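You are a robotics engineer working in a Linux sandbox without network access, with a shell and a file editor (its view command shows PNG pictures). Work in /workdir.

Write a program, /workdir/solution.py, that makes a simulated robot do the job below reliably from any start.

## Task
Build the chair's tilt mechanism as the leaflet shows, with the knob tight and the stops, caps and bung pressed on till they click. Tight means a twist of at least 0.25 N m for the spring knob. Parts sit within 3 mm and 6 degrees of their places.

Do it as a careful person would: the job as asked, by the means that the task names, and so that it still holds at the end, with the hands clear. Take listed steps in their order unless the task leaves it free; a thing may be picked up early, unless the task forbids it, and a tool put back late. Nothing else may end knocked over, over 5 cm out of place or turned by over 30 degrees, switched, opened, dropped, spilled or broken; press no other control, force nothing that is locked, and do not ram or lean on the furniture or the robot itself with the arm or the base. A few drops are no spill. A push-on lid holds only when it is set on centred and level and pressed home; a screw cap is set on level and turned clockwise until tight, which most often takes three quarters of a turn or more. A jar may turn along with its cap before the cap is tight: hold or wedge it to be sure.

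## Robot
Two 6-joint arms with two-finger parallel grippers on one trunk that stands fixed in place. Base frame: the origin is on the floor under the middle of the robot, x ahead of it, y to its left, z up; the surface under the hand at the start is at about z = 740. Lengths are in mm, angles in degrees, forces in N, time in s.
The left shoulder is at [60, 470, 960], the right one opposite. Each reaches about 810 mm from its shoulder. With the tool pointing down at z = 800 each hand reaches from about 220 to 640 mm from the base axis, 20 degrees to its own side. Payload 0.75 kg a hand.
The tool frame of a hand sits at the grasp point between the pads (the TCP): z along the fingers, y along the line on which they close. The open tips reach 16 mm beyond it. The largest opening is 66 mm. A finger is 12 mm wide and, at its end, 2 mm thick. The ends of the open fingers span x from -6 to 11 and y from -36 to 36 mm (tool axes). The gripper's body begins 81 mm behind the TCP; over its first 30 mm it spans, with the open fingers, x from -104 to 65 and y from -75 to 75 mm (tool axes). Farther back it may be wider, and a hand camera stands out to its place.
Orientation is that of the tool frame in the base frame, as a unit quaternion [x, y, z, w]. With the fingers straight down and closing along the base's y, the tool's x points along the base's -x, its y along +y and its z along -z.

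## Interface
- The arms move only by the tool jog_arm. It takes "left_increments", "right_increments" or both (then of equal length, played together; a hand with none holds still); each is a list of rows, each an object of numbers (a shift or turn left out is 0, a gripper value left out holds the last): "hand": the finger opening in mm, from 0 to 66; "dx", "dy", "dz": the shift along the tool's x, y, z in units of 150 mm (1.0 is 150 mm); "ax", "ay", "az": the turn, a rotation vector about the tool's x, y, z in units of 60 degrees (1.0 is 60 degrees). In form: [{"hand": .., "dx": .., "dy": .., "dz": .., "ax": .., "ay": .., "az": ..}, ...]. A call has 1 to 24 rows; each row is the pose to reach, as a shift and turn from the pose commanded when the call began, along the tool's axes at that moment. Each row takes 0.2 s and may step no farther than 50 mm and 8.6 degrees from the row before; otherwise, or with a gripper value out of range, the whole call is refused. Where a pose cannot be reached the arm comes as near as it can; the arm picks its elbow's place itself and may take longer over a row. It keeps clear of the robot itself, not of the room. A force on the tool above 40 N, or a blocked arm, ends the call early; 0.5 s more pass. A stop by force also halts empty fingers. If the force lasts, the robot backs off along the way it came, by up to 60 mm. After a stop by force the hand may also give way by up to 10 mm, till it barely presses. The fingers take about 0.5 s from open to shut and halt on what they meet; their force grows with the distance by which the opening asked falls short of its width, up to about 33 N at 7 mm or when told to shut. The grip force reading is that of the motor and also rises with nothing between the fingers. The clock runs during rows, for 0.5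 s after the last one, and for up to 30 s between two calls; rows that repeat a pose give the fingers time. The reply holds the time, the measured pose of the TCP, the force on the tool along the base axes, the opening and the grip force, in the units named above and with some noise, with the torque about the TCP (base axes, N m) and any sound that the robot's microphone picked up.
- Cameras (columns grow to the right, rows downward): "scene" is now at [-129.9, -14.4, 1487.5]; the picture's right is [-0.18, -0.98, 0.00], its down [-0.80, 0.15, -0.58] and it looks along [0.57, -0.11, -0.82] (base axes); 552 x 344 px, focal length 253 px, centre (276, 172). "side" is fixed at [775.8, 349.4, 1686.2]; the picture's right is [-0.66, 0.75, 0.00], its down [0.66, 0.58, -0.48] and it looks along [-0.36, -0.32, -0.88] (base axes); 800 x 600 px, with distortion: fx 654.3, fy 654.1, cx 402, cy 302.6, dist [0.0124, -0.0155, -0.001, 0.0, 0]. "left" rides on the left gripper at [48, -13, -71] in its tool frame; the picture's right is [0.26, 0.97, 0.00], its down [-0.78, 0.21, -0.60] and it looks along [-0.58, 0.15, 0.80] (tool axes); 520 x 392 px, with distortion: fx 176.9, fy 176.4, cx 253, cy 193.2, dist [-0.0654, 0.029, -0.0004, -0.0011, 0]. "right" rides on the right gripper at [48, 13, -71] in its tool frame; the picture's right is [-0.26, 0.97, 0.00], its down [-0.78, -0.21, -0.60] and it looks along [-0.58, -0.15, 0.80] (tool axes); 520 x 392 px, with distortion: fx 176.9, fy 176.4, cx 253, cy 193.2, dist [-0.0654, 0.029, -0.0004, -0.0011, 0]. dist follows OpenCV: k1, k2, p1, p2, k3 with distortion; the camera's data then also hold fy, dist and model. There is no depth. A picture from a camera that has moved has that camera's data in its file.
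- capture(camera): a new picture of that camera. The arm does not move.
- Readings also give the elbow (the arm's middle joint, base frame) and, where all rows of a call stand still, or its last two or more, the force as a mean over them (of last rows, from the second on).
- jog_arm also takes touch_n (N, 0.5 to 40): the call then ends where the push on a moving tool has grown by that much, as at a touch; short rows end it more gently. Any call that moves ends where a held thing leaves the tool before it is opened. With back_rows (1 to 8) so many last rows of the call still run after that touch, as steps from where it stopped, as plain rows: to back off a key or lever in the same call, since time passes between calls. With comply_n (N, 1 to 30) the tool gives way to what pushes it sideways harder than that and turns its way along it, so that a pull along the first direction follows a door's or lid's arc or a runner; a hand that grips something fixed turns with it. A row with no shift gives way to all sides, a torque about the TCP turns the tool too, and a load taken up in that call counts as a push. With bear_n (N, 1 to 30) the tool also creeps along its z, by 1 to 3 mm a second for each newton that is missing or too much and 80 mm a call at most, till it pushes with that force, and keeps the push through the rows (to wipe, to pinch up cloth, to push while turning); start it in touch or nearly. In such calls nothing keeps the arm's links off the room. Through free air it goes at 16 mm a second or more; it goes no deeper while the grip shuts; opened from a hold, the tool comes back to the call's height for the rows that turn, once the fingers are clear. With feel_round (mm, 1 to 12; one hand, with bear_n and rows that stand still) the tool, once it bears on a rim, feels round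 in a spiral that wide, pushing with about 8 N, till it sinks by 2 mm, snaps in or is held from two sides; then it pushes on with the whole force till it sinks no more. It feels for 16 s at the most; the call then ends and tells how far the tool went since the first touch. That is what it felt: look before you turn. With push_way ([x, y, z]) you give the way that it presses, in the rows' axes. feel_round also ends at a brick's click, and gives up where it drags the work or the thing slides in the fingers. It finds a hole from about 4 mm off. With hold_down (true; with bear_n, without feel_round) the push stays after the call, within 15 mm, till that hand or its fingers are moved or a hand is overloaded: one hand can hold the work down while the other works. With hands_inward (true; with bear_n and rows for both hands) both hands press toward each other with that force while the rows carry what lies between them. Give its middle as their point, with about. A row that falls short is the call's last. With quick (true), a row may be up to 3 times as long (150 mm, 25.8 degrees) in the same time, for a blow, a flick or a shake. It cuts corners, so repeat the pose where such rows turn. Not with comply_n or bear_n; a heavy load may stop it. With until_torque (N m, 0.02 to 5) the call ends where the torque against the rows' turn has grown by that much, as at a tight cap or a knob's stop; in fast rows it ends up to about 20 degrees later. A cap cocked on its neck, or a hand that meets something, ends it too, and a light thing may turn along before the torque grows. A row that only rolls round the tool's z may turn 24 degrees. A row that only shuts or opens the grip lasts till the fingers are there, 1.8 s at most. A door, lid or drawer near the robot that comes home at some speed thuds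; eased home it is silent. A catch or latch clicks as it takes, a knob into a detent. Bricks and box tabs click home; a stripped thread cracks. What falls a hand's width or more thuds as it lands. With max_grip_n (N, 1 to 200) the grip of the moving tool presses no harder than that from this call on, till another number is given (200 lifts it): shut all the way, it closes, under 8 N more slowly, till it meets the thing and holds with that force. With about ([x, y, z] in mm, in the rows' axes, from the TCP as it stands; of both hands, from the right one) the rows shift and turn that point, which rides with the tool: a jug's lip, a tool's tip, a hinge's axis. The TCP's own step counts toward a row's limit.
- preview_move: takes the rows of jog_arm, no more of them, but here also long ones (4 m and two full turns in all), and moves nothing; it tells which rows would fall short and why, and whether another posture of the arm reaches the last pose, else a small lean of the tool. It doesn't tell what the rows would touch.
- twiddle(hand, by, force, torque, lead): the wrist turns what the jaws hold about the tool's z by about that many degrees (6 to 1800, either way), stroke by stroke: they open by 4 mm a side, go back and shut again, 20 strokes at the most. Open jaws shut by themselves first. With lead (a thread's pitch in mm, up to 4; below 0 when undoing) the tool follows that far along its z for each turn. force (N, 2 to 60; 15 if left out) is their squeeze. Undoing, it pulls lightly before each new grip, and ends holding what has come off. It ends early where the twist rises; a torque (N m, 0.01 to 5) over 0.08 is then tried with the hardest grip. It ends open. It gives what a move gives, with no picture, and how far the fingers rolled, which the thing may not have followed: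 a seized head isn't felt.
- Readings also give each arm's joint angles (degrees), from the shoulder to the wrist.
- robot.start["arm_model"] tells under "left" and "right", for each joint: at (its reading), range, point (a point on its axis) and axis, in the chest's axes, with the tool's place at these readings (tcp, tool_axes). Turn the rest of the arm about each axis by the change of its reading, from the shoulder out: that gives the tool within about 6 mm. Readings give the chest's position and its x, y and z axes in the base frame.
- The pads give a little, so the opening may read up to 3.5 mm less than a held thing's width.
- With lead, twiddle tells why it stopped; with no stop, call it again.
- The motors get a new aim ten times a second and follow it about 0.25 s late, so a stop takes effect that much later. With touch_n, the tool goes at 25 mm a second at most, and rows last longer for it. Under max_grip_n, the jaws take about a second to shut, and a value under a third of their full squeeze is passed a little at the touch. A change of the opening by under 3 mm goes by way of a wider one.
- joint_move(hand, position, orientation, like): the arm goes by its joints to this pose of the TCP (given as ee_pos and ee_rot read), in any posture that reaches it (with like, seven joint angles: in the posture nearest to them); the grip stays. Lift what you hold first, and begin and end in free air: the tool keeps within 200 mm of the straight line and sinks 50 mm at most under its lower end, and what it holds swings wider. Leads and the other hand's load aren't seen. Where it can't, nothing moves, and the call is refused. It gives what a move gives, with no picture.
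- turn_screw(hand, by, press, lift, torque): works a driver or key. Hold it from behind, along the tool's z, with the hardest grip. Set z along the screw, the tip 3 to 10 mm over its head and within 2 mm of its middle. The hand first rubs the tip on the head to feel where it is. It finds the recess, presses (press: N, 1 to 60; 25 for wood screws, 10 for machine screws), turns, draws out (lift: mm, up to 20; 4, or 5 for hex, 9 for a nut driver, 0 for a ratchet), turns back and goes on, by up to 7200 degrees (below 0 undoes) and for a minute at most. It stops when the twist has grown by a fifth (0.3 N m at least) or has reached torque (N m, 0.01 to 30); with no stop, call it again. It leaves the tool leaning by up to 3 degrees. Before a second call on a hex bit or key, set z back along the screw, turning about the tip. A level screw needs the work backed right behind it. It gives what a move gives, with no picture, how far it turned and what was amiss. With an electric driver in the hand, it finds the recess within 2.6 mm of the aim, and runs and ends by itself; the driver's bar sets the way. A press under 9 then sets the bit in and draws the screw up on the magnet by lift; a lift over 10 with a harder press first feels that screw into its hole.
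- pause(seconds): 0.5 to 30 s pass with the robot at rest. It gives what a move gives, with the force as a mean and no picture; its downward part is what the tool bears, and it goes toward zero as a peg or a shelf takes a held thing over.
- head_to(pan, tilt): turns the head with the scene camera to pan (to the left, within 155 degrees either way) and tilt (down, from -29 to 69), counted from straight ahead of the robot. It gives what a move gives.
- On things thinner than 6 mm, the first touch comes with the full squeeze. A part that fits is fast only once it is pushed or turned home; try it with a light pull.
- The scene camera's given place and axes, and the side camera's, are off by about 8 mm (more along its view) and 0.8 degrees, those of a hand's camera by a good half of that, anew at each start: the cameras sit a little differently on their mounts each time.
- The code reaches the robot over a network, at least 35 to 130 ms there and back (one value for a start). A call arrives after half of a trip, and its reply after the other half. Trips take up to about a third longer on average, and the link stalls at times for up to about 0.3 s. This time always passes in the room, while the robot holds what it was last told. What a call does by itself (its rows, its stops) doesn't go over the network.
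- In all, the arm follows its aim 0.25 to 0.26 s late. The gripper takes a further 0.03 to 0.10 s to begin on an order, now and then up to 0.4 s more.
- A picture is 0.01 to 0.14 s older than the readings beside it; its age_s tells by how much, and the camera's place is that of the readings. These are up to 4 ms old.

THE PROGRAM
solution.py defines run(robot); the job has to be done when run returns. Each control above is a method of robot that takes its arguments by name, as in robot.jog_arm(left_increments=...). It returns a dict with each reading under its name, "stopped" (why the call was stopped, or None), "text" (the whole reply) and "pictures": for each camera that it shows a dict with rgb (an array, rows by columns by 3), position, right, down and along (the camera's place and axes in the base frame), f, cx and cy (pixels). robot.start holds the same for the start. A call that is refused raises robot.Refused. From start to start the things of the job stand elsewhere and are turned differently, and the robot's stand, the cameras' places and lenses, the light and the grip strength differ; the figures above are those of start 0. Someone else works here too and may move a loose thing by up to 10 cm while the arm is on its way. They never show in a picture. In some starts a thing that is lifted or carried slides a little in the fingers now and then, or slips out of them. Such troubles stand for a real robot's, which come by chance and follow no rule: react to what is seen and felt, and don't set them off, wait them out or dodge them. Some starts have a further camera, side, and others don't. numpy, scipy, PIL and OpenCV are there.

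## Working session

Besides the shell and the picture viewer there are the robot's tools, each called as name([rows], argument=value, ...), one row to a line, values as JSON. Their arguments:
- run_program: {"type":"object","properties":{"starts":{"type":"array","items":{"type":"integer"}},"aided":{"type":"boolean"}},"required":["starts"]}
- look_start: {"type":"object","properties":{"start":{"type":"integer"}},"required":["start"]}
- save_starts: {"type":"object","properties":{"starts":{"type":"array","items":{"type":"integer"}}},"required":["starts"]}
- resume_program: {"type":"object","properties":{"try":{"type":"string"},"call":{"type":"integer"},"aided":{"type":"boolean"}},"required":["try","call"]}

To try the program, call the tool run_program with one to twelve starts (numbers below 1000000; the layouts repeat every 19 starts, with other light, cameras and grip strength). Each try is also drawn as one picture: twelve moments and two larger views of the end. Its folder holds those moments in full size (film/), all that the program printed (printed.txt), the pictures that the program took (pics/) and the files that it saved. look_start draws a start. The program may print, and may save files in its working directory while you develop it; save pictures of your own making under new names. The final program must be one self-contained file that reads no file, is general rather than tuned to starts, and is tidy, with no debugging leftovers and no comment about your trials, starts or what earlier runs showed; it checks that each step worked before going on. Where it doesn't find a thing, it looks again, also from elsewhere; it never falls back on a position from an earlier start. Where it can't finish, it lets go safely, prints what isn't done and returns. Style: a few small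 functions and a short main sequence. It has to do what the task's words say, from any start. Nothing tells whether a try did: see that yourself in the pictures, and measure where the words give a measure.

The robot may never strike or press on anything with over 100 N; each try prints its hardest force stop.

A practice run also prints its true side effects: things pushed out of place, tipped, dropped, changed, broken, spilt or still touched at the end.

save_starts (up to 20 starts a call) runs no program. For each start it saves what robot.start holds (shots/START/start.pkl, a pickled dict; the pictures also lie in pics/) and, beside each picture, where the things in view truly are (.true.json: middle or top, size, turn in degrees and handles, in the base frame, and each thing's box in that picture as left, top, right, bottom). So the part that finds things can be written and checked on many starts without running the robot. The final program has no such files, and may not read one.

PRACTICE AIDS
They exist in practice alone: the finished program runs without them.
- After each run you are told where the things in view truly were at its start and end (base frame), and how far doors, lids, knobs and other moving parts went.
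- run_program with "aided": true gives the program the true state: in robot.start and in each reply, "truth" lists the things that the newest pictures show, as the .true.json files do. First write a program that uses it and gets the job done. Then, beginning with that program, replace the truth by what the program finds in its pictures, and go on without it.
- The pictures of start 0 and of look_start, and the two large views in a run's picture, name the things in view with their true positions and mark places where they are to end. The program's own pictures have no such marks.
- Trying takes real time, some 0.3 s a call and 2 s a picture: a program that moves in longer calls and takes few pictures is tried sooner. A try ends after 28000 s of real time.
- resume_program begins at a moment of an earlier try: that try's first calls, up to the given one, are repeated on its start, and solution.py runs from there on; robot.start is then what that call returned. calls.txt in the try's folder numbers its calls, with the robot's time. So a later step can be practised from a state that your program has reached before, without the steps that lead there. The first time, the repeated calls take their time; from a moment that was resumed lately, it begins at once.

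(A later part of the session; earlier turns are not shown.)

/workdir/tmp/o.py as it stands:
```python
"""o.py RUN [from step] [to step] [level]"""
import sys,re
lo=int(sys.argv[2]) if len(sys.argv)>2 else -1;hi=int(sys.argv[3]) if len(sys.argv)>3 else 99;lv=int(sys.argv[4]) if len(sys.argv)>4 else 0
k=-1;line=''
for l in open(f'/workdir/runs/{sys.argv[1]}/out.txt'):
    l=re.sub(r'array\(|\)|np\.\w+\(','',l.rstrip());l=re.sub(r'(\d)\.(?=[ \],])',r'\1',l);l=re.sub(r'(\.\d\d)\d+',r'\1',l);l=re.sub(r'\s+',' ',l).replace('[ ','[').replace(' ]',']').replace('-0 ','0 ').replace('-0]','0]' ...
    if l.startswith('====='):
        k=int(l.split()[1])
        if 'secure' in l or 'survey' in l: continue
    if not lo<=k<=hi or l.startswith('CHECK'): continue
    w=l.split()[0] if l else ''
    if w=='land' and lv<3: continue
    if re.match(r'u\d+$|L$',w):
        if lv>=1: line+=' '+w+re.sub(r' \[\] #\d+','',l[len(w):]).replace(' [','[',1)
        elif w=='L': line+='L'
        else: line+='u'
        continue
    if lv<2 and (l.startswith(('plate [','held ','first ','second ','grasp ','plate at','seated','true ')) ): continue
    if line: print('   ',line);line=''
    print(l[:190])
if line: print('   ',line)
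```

run_program(starts=[57,58,60,61,62,65,66,71,72,73,74,75], aided=true)

```text
start 57: the program ran to its end; ended at 1227 s after 781 calls; force stops 2, the hardest at 40 N; side effects: none; picture: runs/044_start57/film.png
truly, at the start (base frame, mm): cheek plate middle [520.0, -39.0, 786.0], turned 151.0 degrees; socket rocker middle [615.0, 270.0, 785.0], turned 0.0 degrees; pivot bush middle [445.0, 248.0, 776.0], turned 90.0 degrees; pivot bush middle [414.0, -307.0, 776.0], turned 88.0 degrees; pivot pin middle [337.0, -375.0, 776.0], turned -25.0 degrees; paddle lever middle [370.0, 270.0, 776.0], turned -52.0 degrees; spring seat middle [489.0, -307.0, 766.0], turned -92.0 degrees; tension spring middle [324.0, -524.0, 755.0], turned -177.0 degrees; thrust washer middle [485.0, -449.0, 764.0], turned -92.0 degrees; tilt stop middle [496.0, 266.0, 758.0], turned 14.0 degrees; tilt stop middle [424.0, 177.0, 758.0], turned -49.0 degrees; tilt stop middle [530.0, 132.0, 746.0], turned -143.0 degrees; pin cap middle [445.0, 331.0, 776.0], turned 8.0 degrees; lever cap middle [412.0, -394.0, 776.0], turned 61.0 degrees; spring knob middle [570.0, -261.0, 764.0], turned 2.0 degrees; socket bung middle [435.0, -251.0, 752.0], turned -87.0 degrees
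truly, at the end (base frame, mm): cheek plate middle [378.0, -90.0, 786.0], turned -93.0 degrees; socket rocker middle [386.0, -90.0, 781.0], turned -91.0 degrees; pivot bush middle [370.0, -47.0, 770.0], turned 89.0 degrees; pivot bush middle [366.0, -132.0, 770.0], turned -3.0 degrees; pivot pin middle [368.0, -92.0, 770.0], turned 92.0 degrees; paddle lever middle [319.0, -33.0, 769.0], turned -86.0 degrees; spring seat middle [423.0, -92.0, 770.0], turned 12.0 degrees; tension spring middle [324.0, -524.0, 755.0], turned -177.0 degrees; thrust washer middle [484.0, -449.0, 764.0], turned -92.0 degrees; tilt stop middle [467.0, -106.0, 750.0], turned -49.0 degrees; tilt stop middle [307.0, -67.0, 750.0], turned 67.0 degrees; tilt stop middle [305.0, -105.0, 750.0], turned -148.0 degrees; pin cap middle [371.0, -26.0, 769.0], turned 164.0 degrees; lever cap middle [315.0, -128.0, 771.0], turned -146.0 degrees; spring knob middle [570.0, -261.0, 764.0], turned 2.0 degrees; socket bung middle [435.0, -251.0, 752.0], turned -87.0 degrees
Trouble: the right arm was stopped: stopped in row 3 (right hand): the force on the tool passed its limit at 40 N (the readings are from after the stop); the commanded pose is now the measured one
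Trouble: the right arm was stopped: stopped in row 19 (right hand): the arm was blocked; the commanded pose is now the measured one
Trouble: the right arm was stopped: stopped in row 20 (right hand): the force on the tool passed its limit at 40 N (the readings are from after the stop); the commanded pose is now the measured one
Trouble: the right arm was stopped: stopped in row 3 (right hand): the arm was blocked; the commanded pose is now the measured one
Stopped the right arm was stopped: stopped in row 3 (right hand): the arm was blocked; the commanded pose is now the measured one
fitted 11

start 58: the program ran to its end; ended at 1560 s after 1004 calls; force stops 0; side effects: none; picture: runs/044_start58/film.png
truly, at the start (base frame, mm): cheek plate middle [461.0, 63.0, 786.0], turned -142.0 degrees; socket rocker middle [617.0, 344.0, 785.0], turned -4.0 degrees; pivot bush middle [446.0, 333.0, 776.0], turned 86.0 degrees; pivot bush middle [430.0, -188.0, 776.0], turned 85.0 degrees; pivot pin middle [350.0, -251.0, 776.0], turned -24.0 degrees; paddle lever middle [373.0, 360.0, 776.0], turned -56.0 degrees; spring seat middle [505.0, -192.0, 766.0], turned -95.0 degrees; tension spring middle [618.0, -191.0, 774.0], turned 148.0 degrees; thrust washer middle [493.0, -333.0, 764.0], turned -95.0 degrees; tilt stop middle [620.0, 164.0, 746.0], turned 74.0 degrees; tilt stop middle [634.0, 540.0, 746.0], turned -11.0 degrees; tilt stop middle [513.0, 365.0, 758.0], turned 137.0 degrees; pin cap middle [452.0, 416.0, 776.0], turned 5.0 degrees; lever cap middle [423.0, -274.0, 776.0], turned 58.0 degrees; spring knob middle [599.0, -260.0, 768.0], turned 176.0 degrees; socket bung middle [415.0, -420.0, 752.0], turned 113.0 degrees
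truly, at the end (base frame, mm): cheek plate middle [371.0, -52.0, 786.0], turned -96.0 degrees; socket rocker middle [378.0, -53.0, 781.0], turned -94.0 degrees; pivot bush middle [365.0, -9.0, 770.0], turned 10.0 degrees; pivot bush middle [357.0, -94.0, 770.0], turned 1.0 degrees; pivot pin middle [361.0, -53.0, 769.0], turned 94.0 degrees; paddle lever middle [314.0, 8.0, 769.0], turned -94.0 degrees; tension spring middle [416.0, -57.0, 792.0], turned 158.0 degrees; thrust washer middle [416.0, -56.0, 816.0], turned 145.0 degrees; tilt stop middle [301.0, -26.0, 750.0], turned -21.0 degrees; tilt stop middle [459.0, -73.0, 750.0], turned -108.0 degrees; tilt stop middle [297.0, -64.0, 750.0], turned 161.0 degrees; pin cap middle [367.0, 12.0, 769.0], turned 19.0 degrees; lever cap middle [306.0, -87.0, 771.0], turned -165.0 degrees; spring knob middle [417.0, -57.0, 835.0], turned -102.0 degrees; socket bung middle [309.0, -48.0, 807.0], turned 167.0 degrees; lever board middle [493.0, 352.0, 757.0], turned -94.0 degrees
fitted 15

start 60: the program ran to its end; ended at 1702 s after 1104 calls; force stops 0; side effects: none; picture: runs/044_start60/film.png
truly, at the start (base frame, mm): cheek plate middle [442.0, 25.0, 786.0], turned -61.0 degrees; socket rocker middle [547.0, 388.0, 785.0], turned 3.0 degrees; pivot bush middle [378.0, 358.0, 776.0], turned 93.0 degrees; pivot bush middle [398.0, -211.0, 776.0], turned 91.0 degrees; pivot pin middle [324.0, -281.0, 776.0], turned -22.0 degrees; paddle lever middle [302.0, 376.0, 776.0], turned -49.0 degrees; spring seat middle [473.0, -207.0, 766.0], turned -89.0 degrees; tension spring middle [571.0, -412.0, 762.0], turned -60.0 degrees; thrust washer middle [474.0, -349.0, 764.0], turned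 -89.0 degrees; tilt stop middle [427.0, 348.0, 758.0], turned -82.0 degrees; tilt stop middle [518.0, 199.0, 746.0], turned -58.0 degrees; tilt stop middle [474.0, 180.0, 746.0], turned -1.0 degrees; pin cap middle [374.0, 441.0, 776.0], turned 11.0 degrees; lever cap middle [399.0, -297.0, 776.0], turned 63.0 degrees; spring knob middle [438.0, -146.0, 762.0], turned -86.0 degrees; socket bung middle [582.0, -196.0, 764.0], turned 45.0 degrees
truly, at the end (base frame, mm): cheek plate middle [381.0, -68.0, 786.0], turned -88.0 degrees; socket rocker middle [389.0, -68.0, 781.0], turned -87.0 degrees; pivot bush middle [370.0, -26.0, 770.0], turned 98.0 degrees; pivot bush middle [373.0, -111.0, 770.0], turned -4.0 degrees; pivot pin middle [372.0, -70.0, 769.0], turned 85.0 degrees; paddle lever middle [318.0, -15.0, 769.0], turned -82.0 degrees; spring seat middle [427.0, -66.0, 770.0], turned 167.0 degrees; tension spring middle [426.0, -66.0, 792.0], turned -178.0 degrees; thrust washer middle [427.0, -67.0, 817.0], turned -164.0 degrees; tilt stop middle [472.0, -77.0, 750.0], turned 69.0 degrees; tilt stop middle [310.0, -90.0, 750.0], turned -147.0 degrees; tilt stop middle [309.0, -52.0, 750.0], turned 106.0 degrees; pin cap middle [369.0, -5.0, 769.0], turned 163.0 degrees; lever cap middle [321.0, -111.0, 771.0], turned -139.0 degrees; spring knob middle [526.0, -276.0, 768.0], turned -81.0 degrees; socket bung middle [582.0, -193.0, 764.0], turned 44.0 degrees
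Trouble: the knob's thread does not take
Trouble: the knob's thread does not take
Trouble: the knob's thread does not take
Trouble: the knob's thread does not take
Stopped the knob's thread does not take
fitted 13

start 61: the program ran to its end; ended at 1645 s after 1112 calls; force stops 0; side effects: none; picture: runs/044_start61/film.png
truly, at the start (base frame, mm): cheek plate middle [362.0, -168.0, 786.0], turned 84.0 degrees; socket rocker middle [517.0, 269.0, 785.0], turned -3.0 degrees; pivot bush middle [346.0, 258.0, 776.0], turned 86.0 degrees; pivot bush middle [345.0, -313.0, 776.0], turned 90.0 degrees; pivot pin middle [270.0, -383.0, 776.0], turned -26.0 degrees; paddle lever middle [272.0, 284.0, 776.0], turned -55.0 degrees; spring seat middle [420.0, -310.0, 766.0], turned -90.0 degrees; tension spring middle [538.0, -204.0, 762.0], turned -95.0 degrees; thrust washer middle [420.0, -452.0, 764.0], turned -90.0 degrees; tilt stop middle [436.0, 120.0, 746.0], turned -118.0 degrees; tilt stop middle [479.0, 425.0, 749.0], turned 105.0 degrees; tilt stop middle [466.0, 28.0, 746.0], turned -127.0 degrees; pin cap middle [351.0, 341.0, 776.0], turned 5.0 degrees; lever cap middle [345.0, -399.0, 776.0], turned 64.0 degrees; spring knob middle [523.0, -465.0, 768.0], turned -132.0 degrees; socket bung middle [531.0, -285.0, 764.0], turned 122.0 degrees
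truly, at the end (base frame, mm): cheek plate middle [323.0, -22.0, 786.0], turned -69.0 degrees; socket rocker middle [330.0, -19.0, 781.0], turned -67.0 degrees; pivot bush middle [298.0, 14.0, 770.0], turned 115.0 degrees; pivot bush middle [330.0, -66.0, 770.0], turned 9.0 degrees; pivot pin middle [314.0, -27.0, 769.0], turned 134.0 degrees; paddle lever middle [243.0, 5.0, 769.0], turned -66.0 degrees; spring seat middle [365.0, -5.0, 770.0], turned -53.0 degrees; tension spring middle [365.0, -5.0, 792.0], turned 17.0 degrees; thrust washer middle [366.0, -6.0, 816.0], turned -158.0 degrees; tilt stop middle [263.0, -66.0, 750.0], turned -96.0 degrees; tilt stop middle [411.0, -1.0, 750.0], turned -69.0 degrees; tilt stop middle [249.0, -30.0, 750.0], turned -34.0 degrees; pin cap middle [290.0, 33.0, 769.0], turned -179.0 degrees; lever cap middle [282.0, -82.0, 771.0], turned -152.0 degrees; spring knob middle [366.0, -5.0, 835.0], turned 16.0 degrees; socket bung middle [531.0, -285.0, 764.0], turned 122.0 degrees
Trouble: the stop does not go in
Trouble: the right arm was stopped: stopped in row 5 (right hand): the held thing left the tool; the commanded pose is now the measured one
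Trouble: the plate is not to be seen
Trouble: the plate is not to be seen
Trouble: the plate is not to be seen
Stopped the plate is not to be seen
fitted 14

start 62: the program ran to its end; ended at 1420 s after 914 calls; force stops 0; side effects: none; picture: runs/044_start62/film.png
truly, at the start (base frame, mm): cheek plate middle [415.0, -112.0, 786.0], turned -86.0 degrees; socket rocker middle [536.0, 319.0, 785.0], turned 3.0 degrees; pivot bush middle [367.0, 287.0, 776.0], turned 93.0 degrees; pivot bush middle [395.0, -263.0, 776.0], turned 90.0 degrees; pivot pin middle [320.0, -333.0, 776.0], turned -25.0 degrees; paddle lever middle [291.0, 305.0, 776.0], turned -49.0 degrees; spring seat middle [470.0, -260.0, 766.0], turned -90.0 degrees; tension spring middle [591.0, -208.0, 762.0], turned -7.0 degrees; thrust washer middle [470.0, -402.0, 764.0], turned -90.0 degrees; tilt stop middle [410.0, 510.0, 746.0], turned -140.0 degrees; tilt stop middle [400.0, 234.0, 758.0], turned -132.0 degrees; tilt stop middle [521.0, 100.0, 746.0], turned 112.0 degrees; pin cap middle [363.0, 370.0, 776.0], turned 12.0 degrees; lever cap middle [395.0, -349.0, 776.0], turned 63.0 degrees; spring knob middle [633.0, -354.0, 756.0], turned -12.0 degrees; socket bung middle [423.0, -490.0, 752.0], turned -147.0 degrees
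truly, at the end (base frame, mm): cheek plate middle [358.0, -63.0, 786.0], turned -87.0 degrees; socket rocker middle [365.0, -62.0, 781.0], turned -85.0 degrees; pivot bush middle [345.0, -21.0, 770.0], turned 101.0 degrees; pivot bush middle [350.0, -106.0, 770.0], turned 157.0 degrees; pivot pin middle [348.0, -65.0, 769.0], turned 48.0 degrees; paddle lever middle [292.0, -12.0, 769.0], turned -84.0 degrees; spring seat middle [404.0, -60.0, 770.0], turned -72.0 degrees; tension spring middle [404.0, -59.0, 792.0], turned -65.0 degrees; thrust washer middle [404.0, -60.0, 816.0], turned 94.0 degrees; tilt stop middle [448.0, -70.0, 750.0], turned -54.0 degrees; tilt stop middle [287.0, -86.0, 750.0], turned 67.0 degrees; tilt stop middle [285.0, -48.0, 750.0], turned 85.0 degrees; pin cap middle [343.0, 0.0, 769.0], turned 170.0 degrees; lever cap middle [299.0, -107.0, 771.0], turned -70.0 degrees; spring knob middle [404.0, -60.0, 835.0], turned 88.0 degrees; socket bung middle [296.0, -68.0, 807.0], turned 95.0 degrees
The knob is nowhere but in its seat, though it does not show well there.
fitted 15

start 65: the program ran to its end; ended at 1643 s after 1069 calls; force stops 0; side effects: none; picture: runs/044_start65/film.png
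truly, at the start (base frame, mm): cheek plate middle [425.0, 63.0, 786.0], turned -178.0 degrees; socket rocker middle [589.0, 337.0, 785.0], turned -1.0 degrees; pivot bush middle [419.0, 317.0, 776.0], turned 89.0 degrees; pivot bush middle [441.0, -257.0, 776.0], turned 87.0 degrees; pivot pin middle [363.0, -323.0, 776.0], turned -27.0 degrees; paddle lever middle [344.0, 340.0, 776.0], turned -53.0 degrees; spring seat middle [516.0, -258.0, 766.0], turned -93.0 degrees; tension spring middle [356.0, -175.0, 762.0], turned -73.0 degrees; thrust washer middle [509.0, -400.0, 764.0], turned -93.0 degrees; tilt stop middle [678.0, 364.0, 746.0], turned 54.0 degrees; tilt stop middle [673.0, 243.0, 746.0], turned 64.0 degrees; tilt stop middle [390.0, 363.0, 758.0], turned 11.0 degrees; pin cap middle [420.0, 400.0, 776.0], turned 8.0 degrees; lever cap middle [437.0, -343.0, 776.0], turned 60.0 degrees; spring knob middle [439.0, -130.0, 756.0], turned 49.0 degrees; socket bung middle [620.0, -232.0, 764.0], turned 129.0 degrees
truly, at the end (base frame, mm): cheek plate middle [413.0, -113.0, 786.0], turned -92.0 degrees; socket rocker middle [420.0, -113.0, 781.0], turned -90.0 degrees; pivot bush middle [404.0, -69.0, 770.0], turned 81.0 degrees; pivot bush middle [402.0, -155.0, 770.0], turned 28.0 degrees; pivot pin middle [403.0, -114.0, 769.0], turned 117.0 degrees; paddle lever middle [352.0, -56.0, 769.0], turned -86.0 degrees; spring seat middle [459.0, -115.0, 770.0], turned 164.0 degrees; tension spring middle [459.0, -115.0, 792.0], turned 113.0 degrees; thrust washer middle [459.0, -114.0, 817.0], turned -46.0 degrees; tilt stop middle [503.0, -128.0, 750.0], turned 21.0 degrees; tilt stop middle [340.0, -129.0, 750.0], turned 3.0 degrees; tilt stop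 middle [342.0, -91.0, 750.0], turned 147.0 degrees; pin cap middle [404.0, -49.0, 769.0], turned 24.0 degrees; lever cap middle [350.0, -152.0, 771.0], turned -126.0 degrees; spring knob middle [510.0, -328.0, 774.0], turned 110.0 degrees; socket bung middle [621.0, -232.0, 764.0], turned 129.0 degrees
Trouble: the knob is not where it was
Trouble: the knob cannot be brought to its place
Trouble: the knob is not where it was
Trouble: the knob is not where it was
Stopped the knob is not where it was
fitted 13

start 66: the program ran to its end; ended at 1273 s after 701 calls; force stops 0; side effects: none; picture: runs/044_start66/film.png
truly, at the start (base frame, mm): cheek plate middle [532.0, -7.0, 786.0], turned 67.0 degrees; socket rocker middle [607.0, 258.0, 785.0], turned -5.0 degrees; pivot bush middle [435.0, 251.0, 776.0], turned 85.0 degrees; pivot bush middle [445.0, -313.0, 776.0], turned 90.0 degrees; pivot pin middle [370.0, -383.0, 776.0], turned -24.0 degrees; paddle lever middle [363.0, 280.0, 776.0], turned -57.0 degrees; spring seat middle [520.0, -310.0, 766.0], turned -90.0 degrees; tension spring middle [693.0, -394.0, 755.0], turned -88.0 degrees; thrust washer middle [520.0, -452.0, 764.0], turned -90.0 degrees; tilt stop middle [711.0, 256.0, 746.0], turned 78.0 degrees; tilt stop middle [462.0, 215.0, 758.0], turned -91.0 degrees; tilt stop middle [341.0, -113.0, 746.0], turned -57.0 degrees; pin cap middle [443.0, 334.0, 776.0], turned 3.0 degrees; lever cap middle [445.0, -399.0, 776.0], turned 63.0 degrees; spring knob middle [404.0, -224.0, 756.0], turned 51.0 degrees; socket bung middle [613.0, -285.0, 764.0], turned 100.0 degrees
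truly, at the end (base frame, mm): cheek plate middle [415.0, -104.0, 786.0], turned -94.0 degrees; socket rocker middle [607.0, 258.0, 785.0], turned -5.0 degrees; pivot bush middle [435.0, 251.0, 776.0], turned 85.0 degrees; pivot bush middle [446.0, -313.0, 776.0], turned 90.0 degrees; pivot pin middle [371.0, -383.0, 776.0], turned -24.0 degrees; paddle lever middle [363.0, 280.0, 776.0], turned -56.0 degrees; spring seat middle [521.0, -310.0, 766.0], turned -90.0 degrees; tension spring middle [693.0, -394.0, 755.0], turned -88.0 degrees; thrust washer middle [521.0, -452.0, 764.0], turned -90.0 degrees; tilt stop middle [711.0, 256.0, 746.0], turned 78.0 degrees; tilt stop middle [344.0, -80.0, 750.0], turned -126.0 degrees; tilt stop middle [462.0, -450.0, 758.0], turned -81.0 degrees; pin cap middle [443.0, 333.0, 776.0], turned -95.0 degrees; lever cap middle [446.0, -399.0, 776.0], turned -90.0 degrees; spring knob middle [573.0, -388.0, 768.0], turned 170.0 degrees; socket bung middle [614.0, -285.0, 764.0], turned 100.0 degrees
Trouble: the stop was not gripped well
Trouble: the stop cannot be brought to its place
Trouble: the stop cannot be brought to its place
Trouble: the stop cannot be brought to its place
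Trouble: the stop cannot be brought to its place
Stopped the stop cannot be brought to its place
fitted 1

start 71: the program ran to its end; ended at 1604 s after 1011 calls; force stops 0; side effects: none; picture: runs/044_start71/film.png
truly, at the start (base frame, mm): cheek plate middle [413.0, -197.0, 786.0], turned 0.0 degrees; socket rocker middle [565.0, 221.0, 785.0], turned 0.0 degrees; pivot bush middle [395.0, 199.0, 776.0], turned 90.0 degrees; pivot bush middle [395.0, -363.0, 776.0], turned 90.0 degrees; pivot pin middle [320.0, -432.0, 776.0], turned -27.0 degrees; paddle lever middle [320.0, 221.0, 776.0], turned -51.0 degrees; spring seat middle [470.0, -360.0, 766.0], turned -90.0 degrees; tension spring middle [411.0, -530.0, 774.0], turned 111.0 degrees; thrust washer middle [470.0, -502.0, 764.0], turned -90.0 degrees; tilt stop middle [487.0, 375.0, 749.0], turned -159.0 degrees; tilt stop middle [281.0, 76.0, 746.0], turned -154.0 degrees; tilt stop middle [433.0, 64.0, 746.0], turned 104.0 degrees; pin cap middle [395.0, 282.0, 776.0], turned 8.0 degrees; lever cap middle [395.0, -449.0, 776.0], turned 64.0 degrees; spring knob middle [572.0, -442.0, 768.0], turned 152.0 degrees; socket bung middle [592.0, -348.0, 764.0], turned 110.0 degrees
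truly, at the end (base frame, mm): cheek plate middle [441.0, -72.0, 786.0], turned -75.0 degrees; socket rocker middle [448.0, -70.0, 781.0], turned -73.0 degrees; pivot bush middle [420.0, -34.0, 770.0], turned 66.0 degrees; pivot bush middle [443.0, -116.0, 770.0], turned 146.0 degrees; pivot pin middle [432.0, -76.0, 769.0], turned 17.0 degrees; paddle lever middle [365.0, -37.0, 769.0], turned -73.0 degrees; spring seat middle [485.0, -60.0, 770.0], turned -15.0 degrees; tension spring middle [485.0, -61.0, 792.0], turned -53.0 degrees; thrust washer middle [486.0, -59.0, 816.0], turned 1.0 degrees; tilt stop middle [531.0, -60.0, 750.0], turned -29.0 degrees; tilt stop middle [367.0, -73.0, 750.0], turned -165.0 degrees; pin cap middle [414.0, -14.0, 769.0], turned -165.0 degrees; lever cap middle [394.0, -128.0, 771.0], turned -129.0 degrees; spring knob middle [486.0, -60.0, 835.0], turned -119.0 degrees; socket bung middle [591.0, -348.0, 764.0], turned 110.0 degrees; spring board middle [439.0, -430.0, 757.0], turned -90.0 degrees
Trouble: the right arm was stopped: stopped in row 9 (right hand): the held thing left the tool; the commanded pose is now the measured one
Trouble: the knob has come off
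Trouble: the plate is not to be seen
Trouble: the plate is not to be seen
Stopped the plate is not to be seen
fitted 14

start 72: the program ran to its end; ended at 1463 s after 966 calls; force stops 0; side effects: none; picture: runs/044_start72/film.png
truly, at the start (base frame, mm): cheek plate middle [410.0, -15.0, 786.0], turned -90.0 degrees; socket rocker middle [549.0, 329.0, 785.0], turned -1.0 degrees; pivot bush middle [379.0, 311.0, 776.0], turned 89.0 degrees; pivot bush middle [345.0, -263.0, 776.0], turned 90.0 degrees; pivot pin middle [270.0, -333.0, 776.0], turned -25.0 degrees; paddle lever middle [304.0, 334.0, 776.0], turned -53.0 degrees; spring seat middle [420.0, -260.0, 766.0], turned -90.0 degrees; tension spring middle [585.0, -368.0, 762.0], turned 125.0 degrees; thrust washer middle [420.0, -402.0, 764.0], turned -90.0 degrees; tilt stop middle [341.0, 334.0, 758.0], turned -4.0 degrees; tilt stop middle [429.0, 98.0, 746.0], turned 40.0 degrees; tilt stop middle [361.0, 174.0, 746.0], turned -120.0 degrees; pin cap middle [381.0, 394.0, 776.0], turned 7.0 degrees; lever cap middle [345.0, -349.0, 776.0], turned 63.0 degrees; spring knob middle [312.0, -188.0, 756.0], turned -89.0 degrees; socket bung middle [497.0, -452.0, 752.0], turned 45.0 degrees
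truly, at the end (base frame, mm): cheek plate middle [319.0, -36.0, 786.0], turned -94.0 degrees; socket rocker middle [327.0, -37.0, 781.0], turned -93.0 degrees; pivot bush middle [312.0, 7.0, 770.0], turned 22.0 degrees; pivot bush middle [306.0, -78.0, 770.0], turned 176.0 degrees; pivot pin middle [310.0, -37.0, 769.0], turned -4.0 degrees; paddle lever middle [262.0, 23.0, 769.0], turned -92.0 degrees; spring seat middle [365.0, -40.0, 770.0], turned 87.0 degrees; tension spring middle [366.0, -40.0, 792.0], turned -89.0 degrees; thrust washer middle [365.0, -40.0, 816.0], turned 27.0 degrees; tilt stop middle [408.0, -55.0, 750.0], turned 112.0 degrees; tilt stop middle [249.0, -12.0, 750.0], turned 34.0 degrees; tilt stop middle [246.0, -50.0, 750.0], turned -169.0 degrees; pin cap middle [314.0, 28.0, 769.0], turned -3.0 degrees; lever cap middle [255.0, -72.0, 771.0], turned 180.0 degrees; spring knob middle [365.0, -39.0, 835.0], turned -155.0 degrees; socket bung middle [258.0, -33.0, 807.0], turned 9.0 degrees
fitted 15

start 73: the program ran to its end; ended at 1302 s after 874 calls; force stops 0; side effects: none; picture: runs/044_start73/film.png
truly, at the start (base frame, mm): cheek plate middle [426.0, -62.0, 786.0], turned 178.0 degrees; socket rocker middle [558.0, 242.0, 785.0], turned -9.0 degrees; pivot bush middle [386.0, 246.0, 776.0], turned 81.0 degrees; pivot bush middle [381.0, -304.0, 776.0], turned 89.0 degrees; pivot pin middle [305.0, -372.0, 776.0], turned -27.0 degrees; paddle lever middle [316.0, 279.0, 776.0], turned -61.0 degrees; spring seat middle [456.0, -303.0, 766.0], turned -91.0 degrees; tension spring middle [524.0, -528.0, 762.0], turned 5.0 degrees; thrust washer middle [453.0, -445.0, 764.0], turned -91.0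 degrees; tilt stop middle [292.0, 45.0, 746.0], turned -53.0 degrees; tilt stop middle [570.0, -23.0, 746.0], turned 149.0 degrees; tilt stop middle [577.0, -137.0, 746.0], turned -125.0 degrees; pin cap middle [399.0, 328.0, 776.0], turned 0.0 degrees; lever cap middle [379.0, -390.0, 776.0], turned 62.0 degrees; spring knob middle [591.0, -462.0, 766.0], turned 96.0 degrees; socket bung middle [585.0, -329.0, 764.0], turned -112.0 degrees
truly, at the end (base frame, mm): cheek plate middle [359.0, -71.0, 786.0], turned -92.0 degrees; socket rocker middle [366.0, -71.0, 781.0], turned -90.0 degrees; pivot bush middle [350.0, -28.0, 770.0], turned 84.0 degrees; pivot bush middle [348.0, -114.0, 770.0], turned -1.0 degrees; pivot pin middle [349.0, -73.0, 769.0], turned 143.0 degrees; paddle lever middle [299.0, -14.0, 769.0], turned -86.0 degrees; spring seat middle [405.0, -73.0, 770.0], turned 89.0 degrees; tension spring middle [405.0, -73.0, 792.0], turned -26.0 degrees; thrust washer middle [406.0, -72.0, 817.0], turned 118.0 degrees; tilt stop middle [288.0, -50.0, 750.0], turned 136.0 degrees; tilt stop middle [287.0, -88.0, 750.0], turned -167.0 degrees; pin cap middle [350.0, -7.0, 769.0], turned 73.0 degrees; lever cap middle [296.0, -110.0, 771.0], turned -88.0 degrees; spring knob middle [533.0, -417.0, 774.0], turned -152.0 degrees; socket bung middle [584.0, -329.0, 764.0], turned -112.0 degrees; spring board middle [424.0, -372.0, 757.0], turned -91.0 degrees
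Trouble: the knob is not where it was
Trouble: the knob was not gripped well
Trouble: the knob was not gripped well
Trouble: the knob is not where it was
Stopped the knob is not where it was
fitted 13

start 74: the program ran to its end; ended at 2035 s after 1255 calls; force stops 1, the hardest at 40 N; side effects: none; picture: runs/044_start74/film.png
truly, at the start (base frame, mm): cheek plate middle [476.0, -82.0, 786.0], turned 90.0 degrees; socket rocker middle [565.0, 320.0, 785.0], turned 0.0 degrees; pivot bush middle [395.0, 298.0, 776.0], turned 90.0 degrees; pivot bush middle [395.0, -263.0, 776.0], turned 90.0 degrees; pivot pin middle [320.0, -333.0, 776.0], turned -25.0 degrees; paddle lever middle [320.0, 320.0, 776.0], turned -52.0 degrees; spring seat middle [470.0, -260.0, 766.0], turned -90.0 degrees; tension spring middle [440.0, -192.0, 762.0], turned -94.0 degrees; thrust washer middle [470.0, -402.0, 764.0], turned -90.0 degrees; tilt stop middle [410.0, 471.0, 746.0], turned -30.0 degrees; tilt stop middle [656.0, 347.0, 746.0], turned -67.0 degrees; tilt stop middle [596.0, 190.0, 749.0], turned 177.0 degrees; pin cap middle [395.0, 381.0, 776.0], turned 8.0 degrees; lever cap middle [395.0, -349.0, 776.0], turned 63.0 degrees; spring knob middle [657.0, -347.0, 756.0], turned -36.0 degrees; socket bung middle [388.0, -462.0, 756.0], turned -142.0 degrees
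truly, at the end (base frame, mm): cheek plate middle [357.0, -62.0, 786.0], turned -85.0 degrees; socket rocker middle [364.0, -62.0, 781.0], turned -83.0 degrees; pivot bush middle [343.0, -20.0, 770.0], turned 74.0 degrees; pivot bush middle [352.0, -106.0, 770.0], turned 32.0 degrees; pivot pin middle [348.0, -65.0, 769.0], turned 12.0 degrees; paddle lever middle [290.0, -14.0, 769.0], turned -83.0 degrees; spring seat middle [403.0, -58.0, 770.0], turned 81.0 degrees; tension spring middle [402.0, -58.0, 792.0], turned 152.0 degrees; thrust washer middle [404.0, -57.0, 816.0], turned -69.0 degrees; tilt stop middle [288.0, -88.0, 750.0], turned 50.0 degrees; tilt stop middle [448.0, -66.0, 750.0], turned -71.0 degrees; tilt stop middle [284.0, -50.0, 750.0], turned 65.0 degrees; pin cap middle [341.0, 0.0, 769.0], turned -175.0 degrees; lever cap middle [300.0, -109.0, 771.0], turned -89.0 degrees; spring knob middle [403.0, -58.0, 835.0], turned -102.0 degrees; socket bung middle [388.0, -462.0, 756.0], turned -142.0 degrees
Trouble: the right arm was stopped: stopped in row 1 (right hand): the force on the tool passed its limit at 40 N (the readings are from after the stop); the commanded pose is now the measured one
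Trouble: the rocker does not go in
Trouble: the right arm was stopped: stopped in row 12 (right hand): the arm was blocked (forearm on something outside); the commanded pose is now the measured one
Trouble: the right arm was stopped: stopped in row 9 (right hand): the arm was blocked; the commanded pose is now the measured one
Trouble: the right arm was stopped: stopped in row 9 (right hand): the arm was blocked (forearm on something outside); the commanded pose is now the measured one
Trouble: the right arm was stopped: stopped in row 9 (right hand): the arm was blocked; the commanded pose is now the measured one
Stopped the right arm was stopped: stopped in row 9 (right hand): the arm was blocked; the commanded pose is now the measured one
fitted 14

start 75: the program ran to its end; ended at 1700 s after 1038 calls; force stops 0; side effects: none; picture: runs/044_start75/film.png
truly, at the start (base frame, mm): cheek plate middle [515.0, -40.0, 786.0], turned 171.0 degrees; socket rocker middle [565.0, 220.0, 785.0], turned 0.0 degrees; pivot bush middle [395.0, 198.0, 776.0], turned 90.0 degrees; pivot bush middle [376.0, -346.0, 776.0], turned 98.0 degrees; pivot pin middle [311.0, -425.0, 776.0], turned -16.0 degrees; paddle lever middle [320.0, 220.0, 776.0], turned -52.0 degrees; spring seat middle [450.0, -333.0, 766.0], turned -82.0 degrees; tension spring middle [533.0, -203.0, 762.0], turned 167.0 degrees; thrust washer middle [469.0, -474.0, 764.0], turned -82.0 degrees; tilt stop middle [373.0, 34.0, 746.0], turned -152.0 degrees; tilt stop middle [419.0, 113.0, 758.0], turned -16.0 degrees; tilt stop middle [671.0, 223.0, 746.0], turned -158.0 degrees; pin cap middle [395.0, 281.0, 776.0], turned 8.0 degrees; lever cap middle [387.0, -431.0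, 776.0], turned 70.0 degrees; spring knob middle [309.0, -298.0, 763.0], turned 65.0 degrees; socket bung middle [466.0, -585.0, 752.0], turned -31.0 degrees
truly, at the end (base frame, mm): cheek plate middle [363.0, -124.0, 786.0], turned -93.0 degrees; socket rocker middle [371.0, -125.0, 781.0], turned -92.0 degrees; pivot bush middle [356.0, -81.0, 770.0], turned 12.0 degrees; pivot bush middle [351.0, -166.0, 770.0], turned -8.0 degrees; pivot pin middle [354.0, -125.0, 769.0], turned 99.0 degrees; paddle lever middle [305.0, -66.0, 769.0], turned -91.0 degrees; spring seat middle [409.0, -127.0, 770.0], turned -168.0 degrees; tension spring middle [409.0, -128.0, 792.0], turned -122.0 degrees; thrust washer middle [409.0, -126.0, 816.0], turned 162.0 degrees; tilt stop middle [293.0, -101.0, 750.0], turned 100.0 degrees; tilt stop middle [290.0, -139.0, 750.0], turned -110.0 degrees; tilt stop middle [452.0, -141.0, 750.0], turned -58.0 degrees; pin cap middle [357.0, -60.0, 769.0], turned 7.0 degrees; lever cap middle [300.0, -161.0, 771.0], turned -81.0 degrees; spring knob middle [409.0, -127.0, 835.0], turned 1.0 degrees; socket bung middle [302.0, -122.0, 807.0], turned -140.0 degrees
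fitted 15
```

```bash
cd /workdir; pkill -f "seq 1 200"; awk 'NR%3==2' tmp/mem.txt | awk '{print $3}' | sort -n | tail -1; awk 'NR%3==0' tmp/mem.txt | sed 's/.*average: //' | awk 'NR%8==0'; for r in 57 58 60 61 62 65 66 71 72 73 74 75; do grep CHECKPOINT runs/044_start$r/out.txt | tail -1; done; python tmp/o.py 044_start57 11 11 2
```

```text
2369
1.13, 0.64, 0.56
1.39, 2.05, 1.25
1.06, 1.36, 1.14
0.28, 0.84, 0.97
0.54, 0.66, 0.87
0.33, 0.46, 0.73
0.23, 0.30, 0.60
0.27, 0.25, 0.50
0.25, 0.28, 0.45
0.15, 0.26, 0.41
0.08, 0.22, 0.36
0.00, 0.09, 0.27
0.05, 0.08, 0.22
CHECKPOINT 780  cpu 68 mb 226 06:35
CHECKPOINT 1002  cpu 64 mb 228 06:43
CHECKPOINT 1092  cpu 76 mb 228 06:47
CHECKPOINT 1107  cpu 66 mb 318 06:44
CHECKPOINT 912  cpu 64 mb 222 06:38
CHECKPOINT 1068  cpu 99 mb 227 06:42
CHECKPOINT 700  cpu 104 mb 331 06:27
CHECKPOINT 1006  cpu 60 mb 242 06:43
CHECKPOINT 964  cpu 66 mb 282 06:42
CHECKPOINT 873  cpu 61 mb 228 06:34
CHECKPOINT 1253  cpu 108 mb 227 06:51
CHECKPOINT 1035  cpu 72 mb 226 06:44
===== 11 fit_part #753
inspect spring right (0, -5, 75 [325.3 -522.9 755.1] 0.48 ([323.8, -498.8, 756.6, 72.1, -67.8, 71.7], 0
true [1.1 3.2 1.5] tilt 90 90
laying 0 right [467.5 -370 752] 1.5
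plans spring [('right', 0.6, None]
take spring right 2.1 [325.1 -520.8 756.5] [2.5 0 36.4 163.1 0 -76.1]
first [0.7 -2.6 -0.9] [-0.8 0.4 -0.9 -0.2 0.1 -2] [113 133] [0.4]
second [-1.3 2.6 -3.6 8.7 0.2 -2] [244 286] [0.5]
true [0.6 3.3 -3] tilt 90 99
TROUBLE the right arm was stopped: stopped in row 3 (right hand: the force on the tool passed its limit at 40 N (the readings are from after the stop; the commanded pose is now the measured 
===== 11 fit_part #768
inspect spring right (0, -5, 75 [324.6 -520.7 752] 0.47 ([323.9, -499.2, 755.8, 70.8, -67 , 72.1], 0
true [1.1 2.8 1.2] tilt 90 89
laying 0 right [467.5 -370 752] 1.2
plans spring [('right', 0.6, None]
take spring right 1.7 [325.1 -521.2 756.2] [1.3 0 36.7 -169.1 0 61.6]
TROUBLE the right arm was stopped: stopped in row 19 (right hand: the arm was blocked; the commanded pose is now the measured one #774
===== 11 fit_part #774
inspect spring right (0, -5, 75 [325.1 -521.2 756.2] 0.48 ([323.6, -499.1, 756.8, 73 , -68.6, 71.1], 0
true [0.9 3 1.3] tilt 90 91
laying 0 right [467.5 -370 752] 1.7
plans spring [('right', 0.6, None]
take spring right 2.2 [324.9 -521 756.3] [2.5 0 36.4 -163.1 0 76.1]
TROUBLE the right arm was stopped: stopped in row 20 (right hand: the force on the tool passed its limit at 40 N (the readings are from after the stop; the commanded pose is now the measured
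===== 11 fit_part #779
TROUBLE the right arm was stopped: stopped in row 3 (right hand: the arm was blocked; the commanded pose is now the measured one #780
```

```bash
cd /workdir; python tmp/o.py 044_start60 13 13 2 | head -120
```

```text
===== 13 fit_part #761
inspect knob right (0, -20, 75 [461.2 -280.3 773.2] 0.62 ([438.3, -274.7, 775.6, -126.6, -2.2, -125.9], 0
true [-6.3 -1.1 1.5] tilt 14 90
laying 0 right [462.5 -280 752] 2.4
plans knob [('right', 0.3, None]
take knob right 2.7 [454.7 -274.1 775.5] [6.1 0 27.5 155.9 0 -90]
first [0.4 0 -0.5] [-1.1 0 -0.5 0.1 -2.4 -0.6] [78 164] [0.5]
second [0 0.2 -0.7 0 -1.7 2.1] [136 328] [0.4]
true [-5.9 -0.8 0.2] tilt 14 86
grasp [0.2 -0.1 0.4 0 0.2 -0.1] 46.9
inspect knob right (0, -20, 75 [465.2 -280.1 781.1] 0.29 ([466.5, -285.7, 780.7, 81.1, -60.3, 81.6], 0
detect knob 0.87(482 -314 0.87(482 -314 0.25(483 -324 0.38(449 -312
inspect knob right (0, -20, 75 [482.4 -315.1 771.2] 0.82 ([481.8, -314.3, 755.1, 2.2, 1.8, 0], 0
true [-4.7 -1 3.6] tilt 180 3
plans knob [('right', 0.6, None]
take knob right 0.6 [482.3 -315 771.6] [0 0 31 133.9 120.3 0]
first [1.4 0.6 0.9] [1.4 0.6 0.9 -0.1 0 0] [126 164] [0.7]
second [0.2 0.3 1 -0.1 -0.3 -0.1] [205 335] [0.7]
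true [-3.2 -0.1 5.5] tilt 180 3
grasp [0.6 0.6 -1 0.1 -0.2 0] 47.6
plate [-0.4 -0.7 0.2 -0.5 -0.5 0.2] 207 227
held [1.2 0.2 -1.3 0 0.2 0] [51 74] [0.7]
inhand [-0.4 3.1 5] 176 2
     L[-1.1 1 22.8]
plate [-0.2 0.4 0.3 -0.4 -0.5 0] 200 214
held [-0.4 0.2 -0.2 0 -0.1 0] [50 91] [0.5]
inhand [-0.4 0.8 4.6] 177 1
     L[0.4 -0.9 18] u0[0.1 -0.5 17.8] u2[-0.2 -0.2 17.8] u4[-0.2 -0.1 17.6]
rolled [3.1 -0.1 17.7] [] #824
pulled [1 1.5 23.8] [] #825
plate [0.1 -0.5 0.4 -0.5 -0.3 0] 194 207
held [1.5 0.7 -1 -0.1 0 0] [57 93] [0.4]
inhand [-0.4 3.3 4.6] 179 0
     L[2.4 0.5 18.3] u0[2.3 0.6 18.4] u2[2.2 0.7 18.2] u4[2.2 0.9 18.1]
rolled [-0.2 -1.2 18.1] [] #835
pulled [-0.9 0.2 21.7] [] #836
plate [0.1 -0.1 0.2 -0.5 -0.4 -0.1] 200 215
held [1.4 0.7 -0.9 -0.1 0.1 0] [49 89] [0.4]
inhand [0.2 2.8 4.9] 179 0
     L[-1 2.1 19.2] u0[-1 2.2 18.5] u2[-1 2.3 18.4] u4[-1 2.3 18.4]
rolled [0.2 3 18.4] [] #845
pulled [-2.1 5.6 25.2] [] #846
plate [-0.2 0.1 0.2 -0.5 -0.3 -0.1] 190 209
held [1.4 0.6 -1 -0.1 0.1 0] [55 93] [0.4]
inhand [-0.2 2.5 4.8] 179 1
     L[-0.4 -1.3 18.5] u0[-0.8 -0.9 18.4] u2[-1 -0.9 18.3] u4[-0.9 -0.8 18.3]
rolled [-2 1 18.3] [] #856
pulled [-4.9 4.3 25.6] [] #857
plate [0.3 -0.2 0.2 -0.5 -0.4 0.1] 189 203
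held [1.3 0.5 -0.9 0 0.3 0] [56 96] [0.5]
inhand [-0.5 2.3 4.9] 180 2
TROUBLE the knob's thread does not take #861
===== 13 fit_part #861
recover knob 47.6 [429.5 -61.2 854.4]
inspect knob right (0, -20, 75 [522.3 -278.7 773.8] 0.81 ([519.6, -276.4, 754.2, 0.4, 1.9, 0], 0
true [-3.8 -1.5 2.6] tilt 180 2
plans knob [('right', 0.3, None]
take knob right 0.3 [520.2 -276.5 770.6] [0 0 31 23.5 178.5 0]
first [-0.5 0.9 1.7] [-0.5 0.9 1.7 0.1 -0.1 -0.1] [128 165] [0.8]
second [0 -0.2 1.2 0 0 0] [224 336] [0.8]
true [-4.4 -0.8 5.6] tilt 180 2
grasp [0.3 0.3 0 -0.2 0.2 -0.2] 47.6
plate [0 0 0.2 -0.5 -0.5 0.1] 204 222
held [1.3 0 -0.6 0 0.2 0] [46 80] [0.6]
inhand [-0.3 3.3 5.1] 179 1
     L[-0.2 0.3 21.6]
plate [0.1 0.4 0.4 -0.5 -0.5 0] 200 216
held [1.1 0.2 -0.9 -0.1 0.2 0] [47 77] [0.6]
inhand [0 2.7 4.7] 178 1
     L[0 -0.9 18.3] u0[-0.2 -0.9 18.2] u2[-0.3 -1 18.3] u4[-0.4 -0.9 18.2]
rolled [-1.1 -4.8 18.1] [] #897
pulled [-3.1 -5.6 21.9] [] #898
plate [-0.3 -0.1 0.4 -0.4 -0.4 -0.1] 193 204
held [0.4 0.1 0 0 0.1 0] [45 95] [0.5]
inhand [0 2.1 3.8] 179 1
     L[2.2 -0.1 19.4] u0[1.8 -1.2 17.4] u0[1.7 -1.1 17.1] u2[1.4 -1.2 17.1] u4[1.3 -1.2 17]
rolled [2 -5.3 17.2] [] #909
pulled [-0.9 -6.7 23.2] [] #910
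plate [0.1 -0.1 0.3 -0.5 -0.4 0.2] 184 199
held [-0.2 0.5 0.4 0 0.1 0] [56 105] [0.5]
inhand [0.7 1.4 3] 178 2
     L[-1.2 2 19.9] u0[-1.6 1.1 19] u2[-1.2 1.3 17.2] u0[-1.2 1.4 17.2] u2[-1.4 1.4 17.1] u4[-1.4 1.4 17.1]
rolled [-2 -1.8 16.9] [] #921
pulled [-3 -2.8 20.9] [] #922
plate [0 -0.1 0.3 -0.5 -0.4 -0.2] 197 205
held [0 0.3 0.3 0 0 0] [53 104] [0.4]
inhand [0 1.1 3.3] 179 1
     L[-1.4 -2.2 18.9] u0[-1.3 -2.1 17.1] u0[-1.3 -2.2 17.1] u2[-1.5 -2.2 17] u4[-1.5 -2.2 17]
rolled [-2.6 -3.4 16.9] [] #933
pulled [-4.4 -3.7 21.5] [] #934
plate [0 -0.1 0.3 -0.5 -0.4 0] 184 208
held [1.6 0.3 -0.8 -0.1 0.4 0] [46 90] [0.5]
inhand [0 2.4 4.3] 179 0
TROUBLE the knob's thread does not take #938
===== 13 fit_part #938
recover knob 47.6 [429.5 -61.9 853]
inspect knob right (0, -20, 75 [523.5 -279 773.8] 0.85 ([521.2, -276.3, 755.4, 1 , 1.6, 0], 0
true [-4.3 -1.6 3.9] tilt 180 2
plans knob [('right', 0.3, None]
take knob right 0.3 [521.7 -276.6 771.9] [0 0 31 46.6 173.9 0]
first [0.7 2.1 1.5] [-0.8 0.6 1.5 0 -0.1 0] [131 168] [0.8]
second [-0.1 -0.5 0.2 0 0.1 0] [231 340] [0.8]
true [-3.7 0 5.6] tilt 180 2
grasp [-0.1 0.5 -0.2 -0.2 0 0] 47.9
plate [-0.1 0.2 0.2 -0.5 -0.5 0] 207 223
held [0.9 0.1 -0.4 0 0 0] [48 82] [0.6]
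inhand [-0.2 3.1 4.6] 179 1
     L[0.2 -0.3 19.4]
plate [-0.2 0.1 0.3 -0.5 -0.5 0] 201 217
held [0.2 0 -0.1 0 0.1 0] [39 78] [0.6]
inhand [-0.2 1.9 4.1] 178 1
     L[0.6 0.1 19] u0[0.2 0 18] u2[0.1 0.1 18] u4[0 0.1 17.9]
rolled [-0.2 -2.5 17.9] [] #975
pulled [-2.3 -2.6 21.3] [] #976
plate [0.2 0.1 0.1 -0.4 -0.4 -0.1] 181 204
held [1.2 0.4 -0.5 -0.1 0.3 0] [44 95] [0.4]
inhand [-0.5 3.3 5.2] 179 0
     L[2.2 0.5 18.6] u0[2.1 0.6 18.4] u2[2 0.5 18.4] u4[1.9 0.5 18.3]
rolled [0.6 -5.3 18.4] [] #986
pulled [-1.4 -6.1 23.3] [] #987
```

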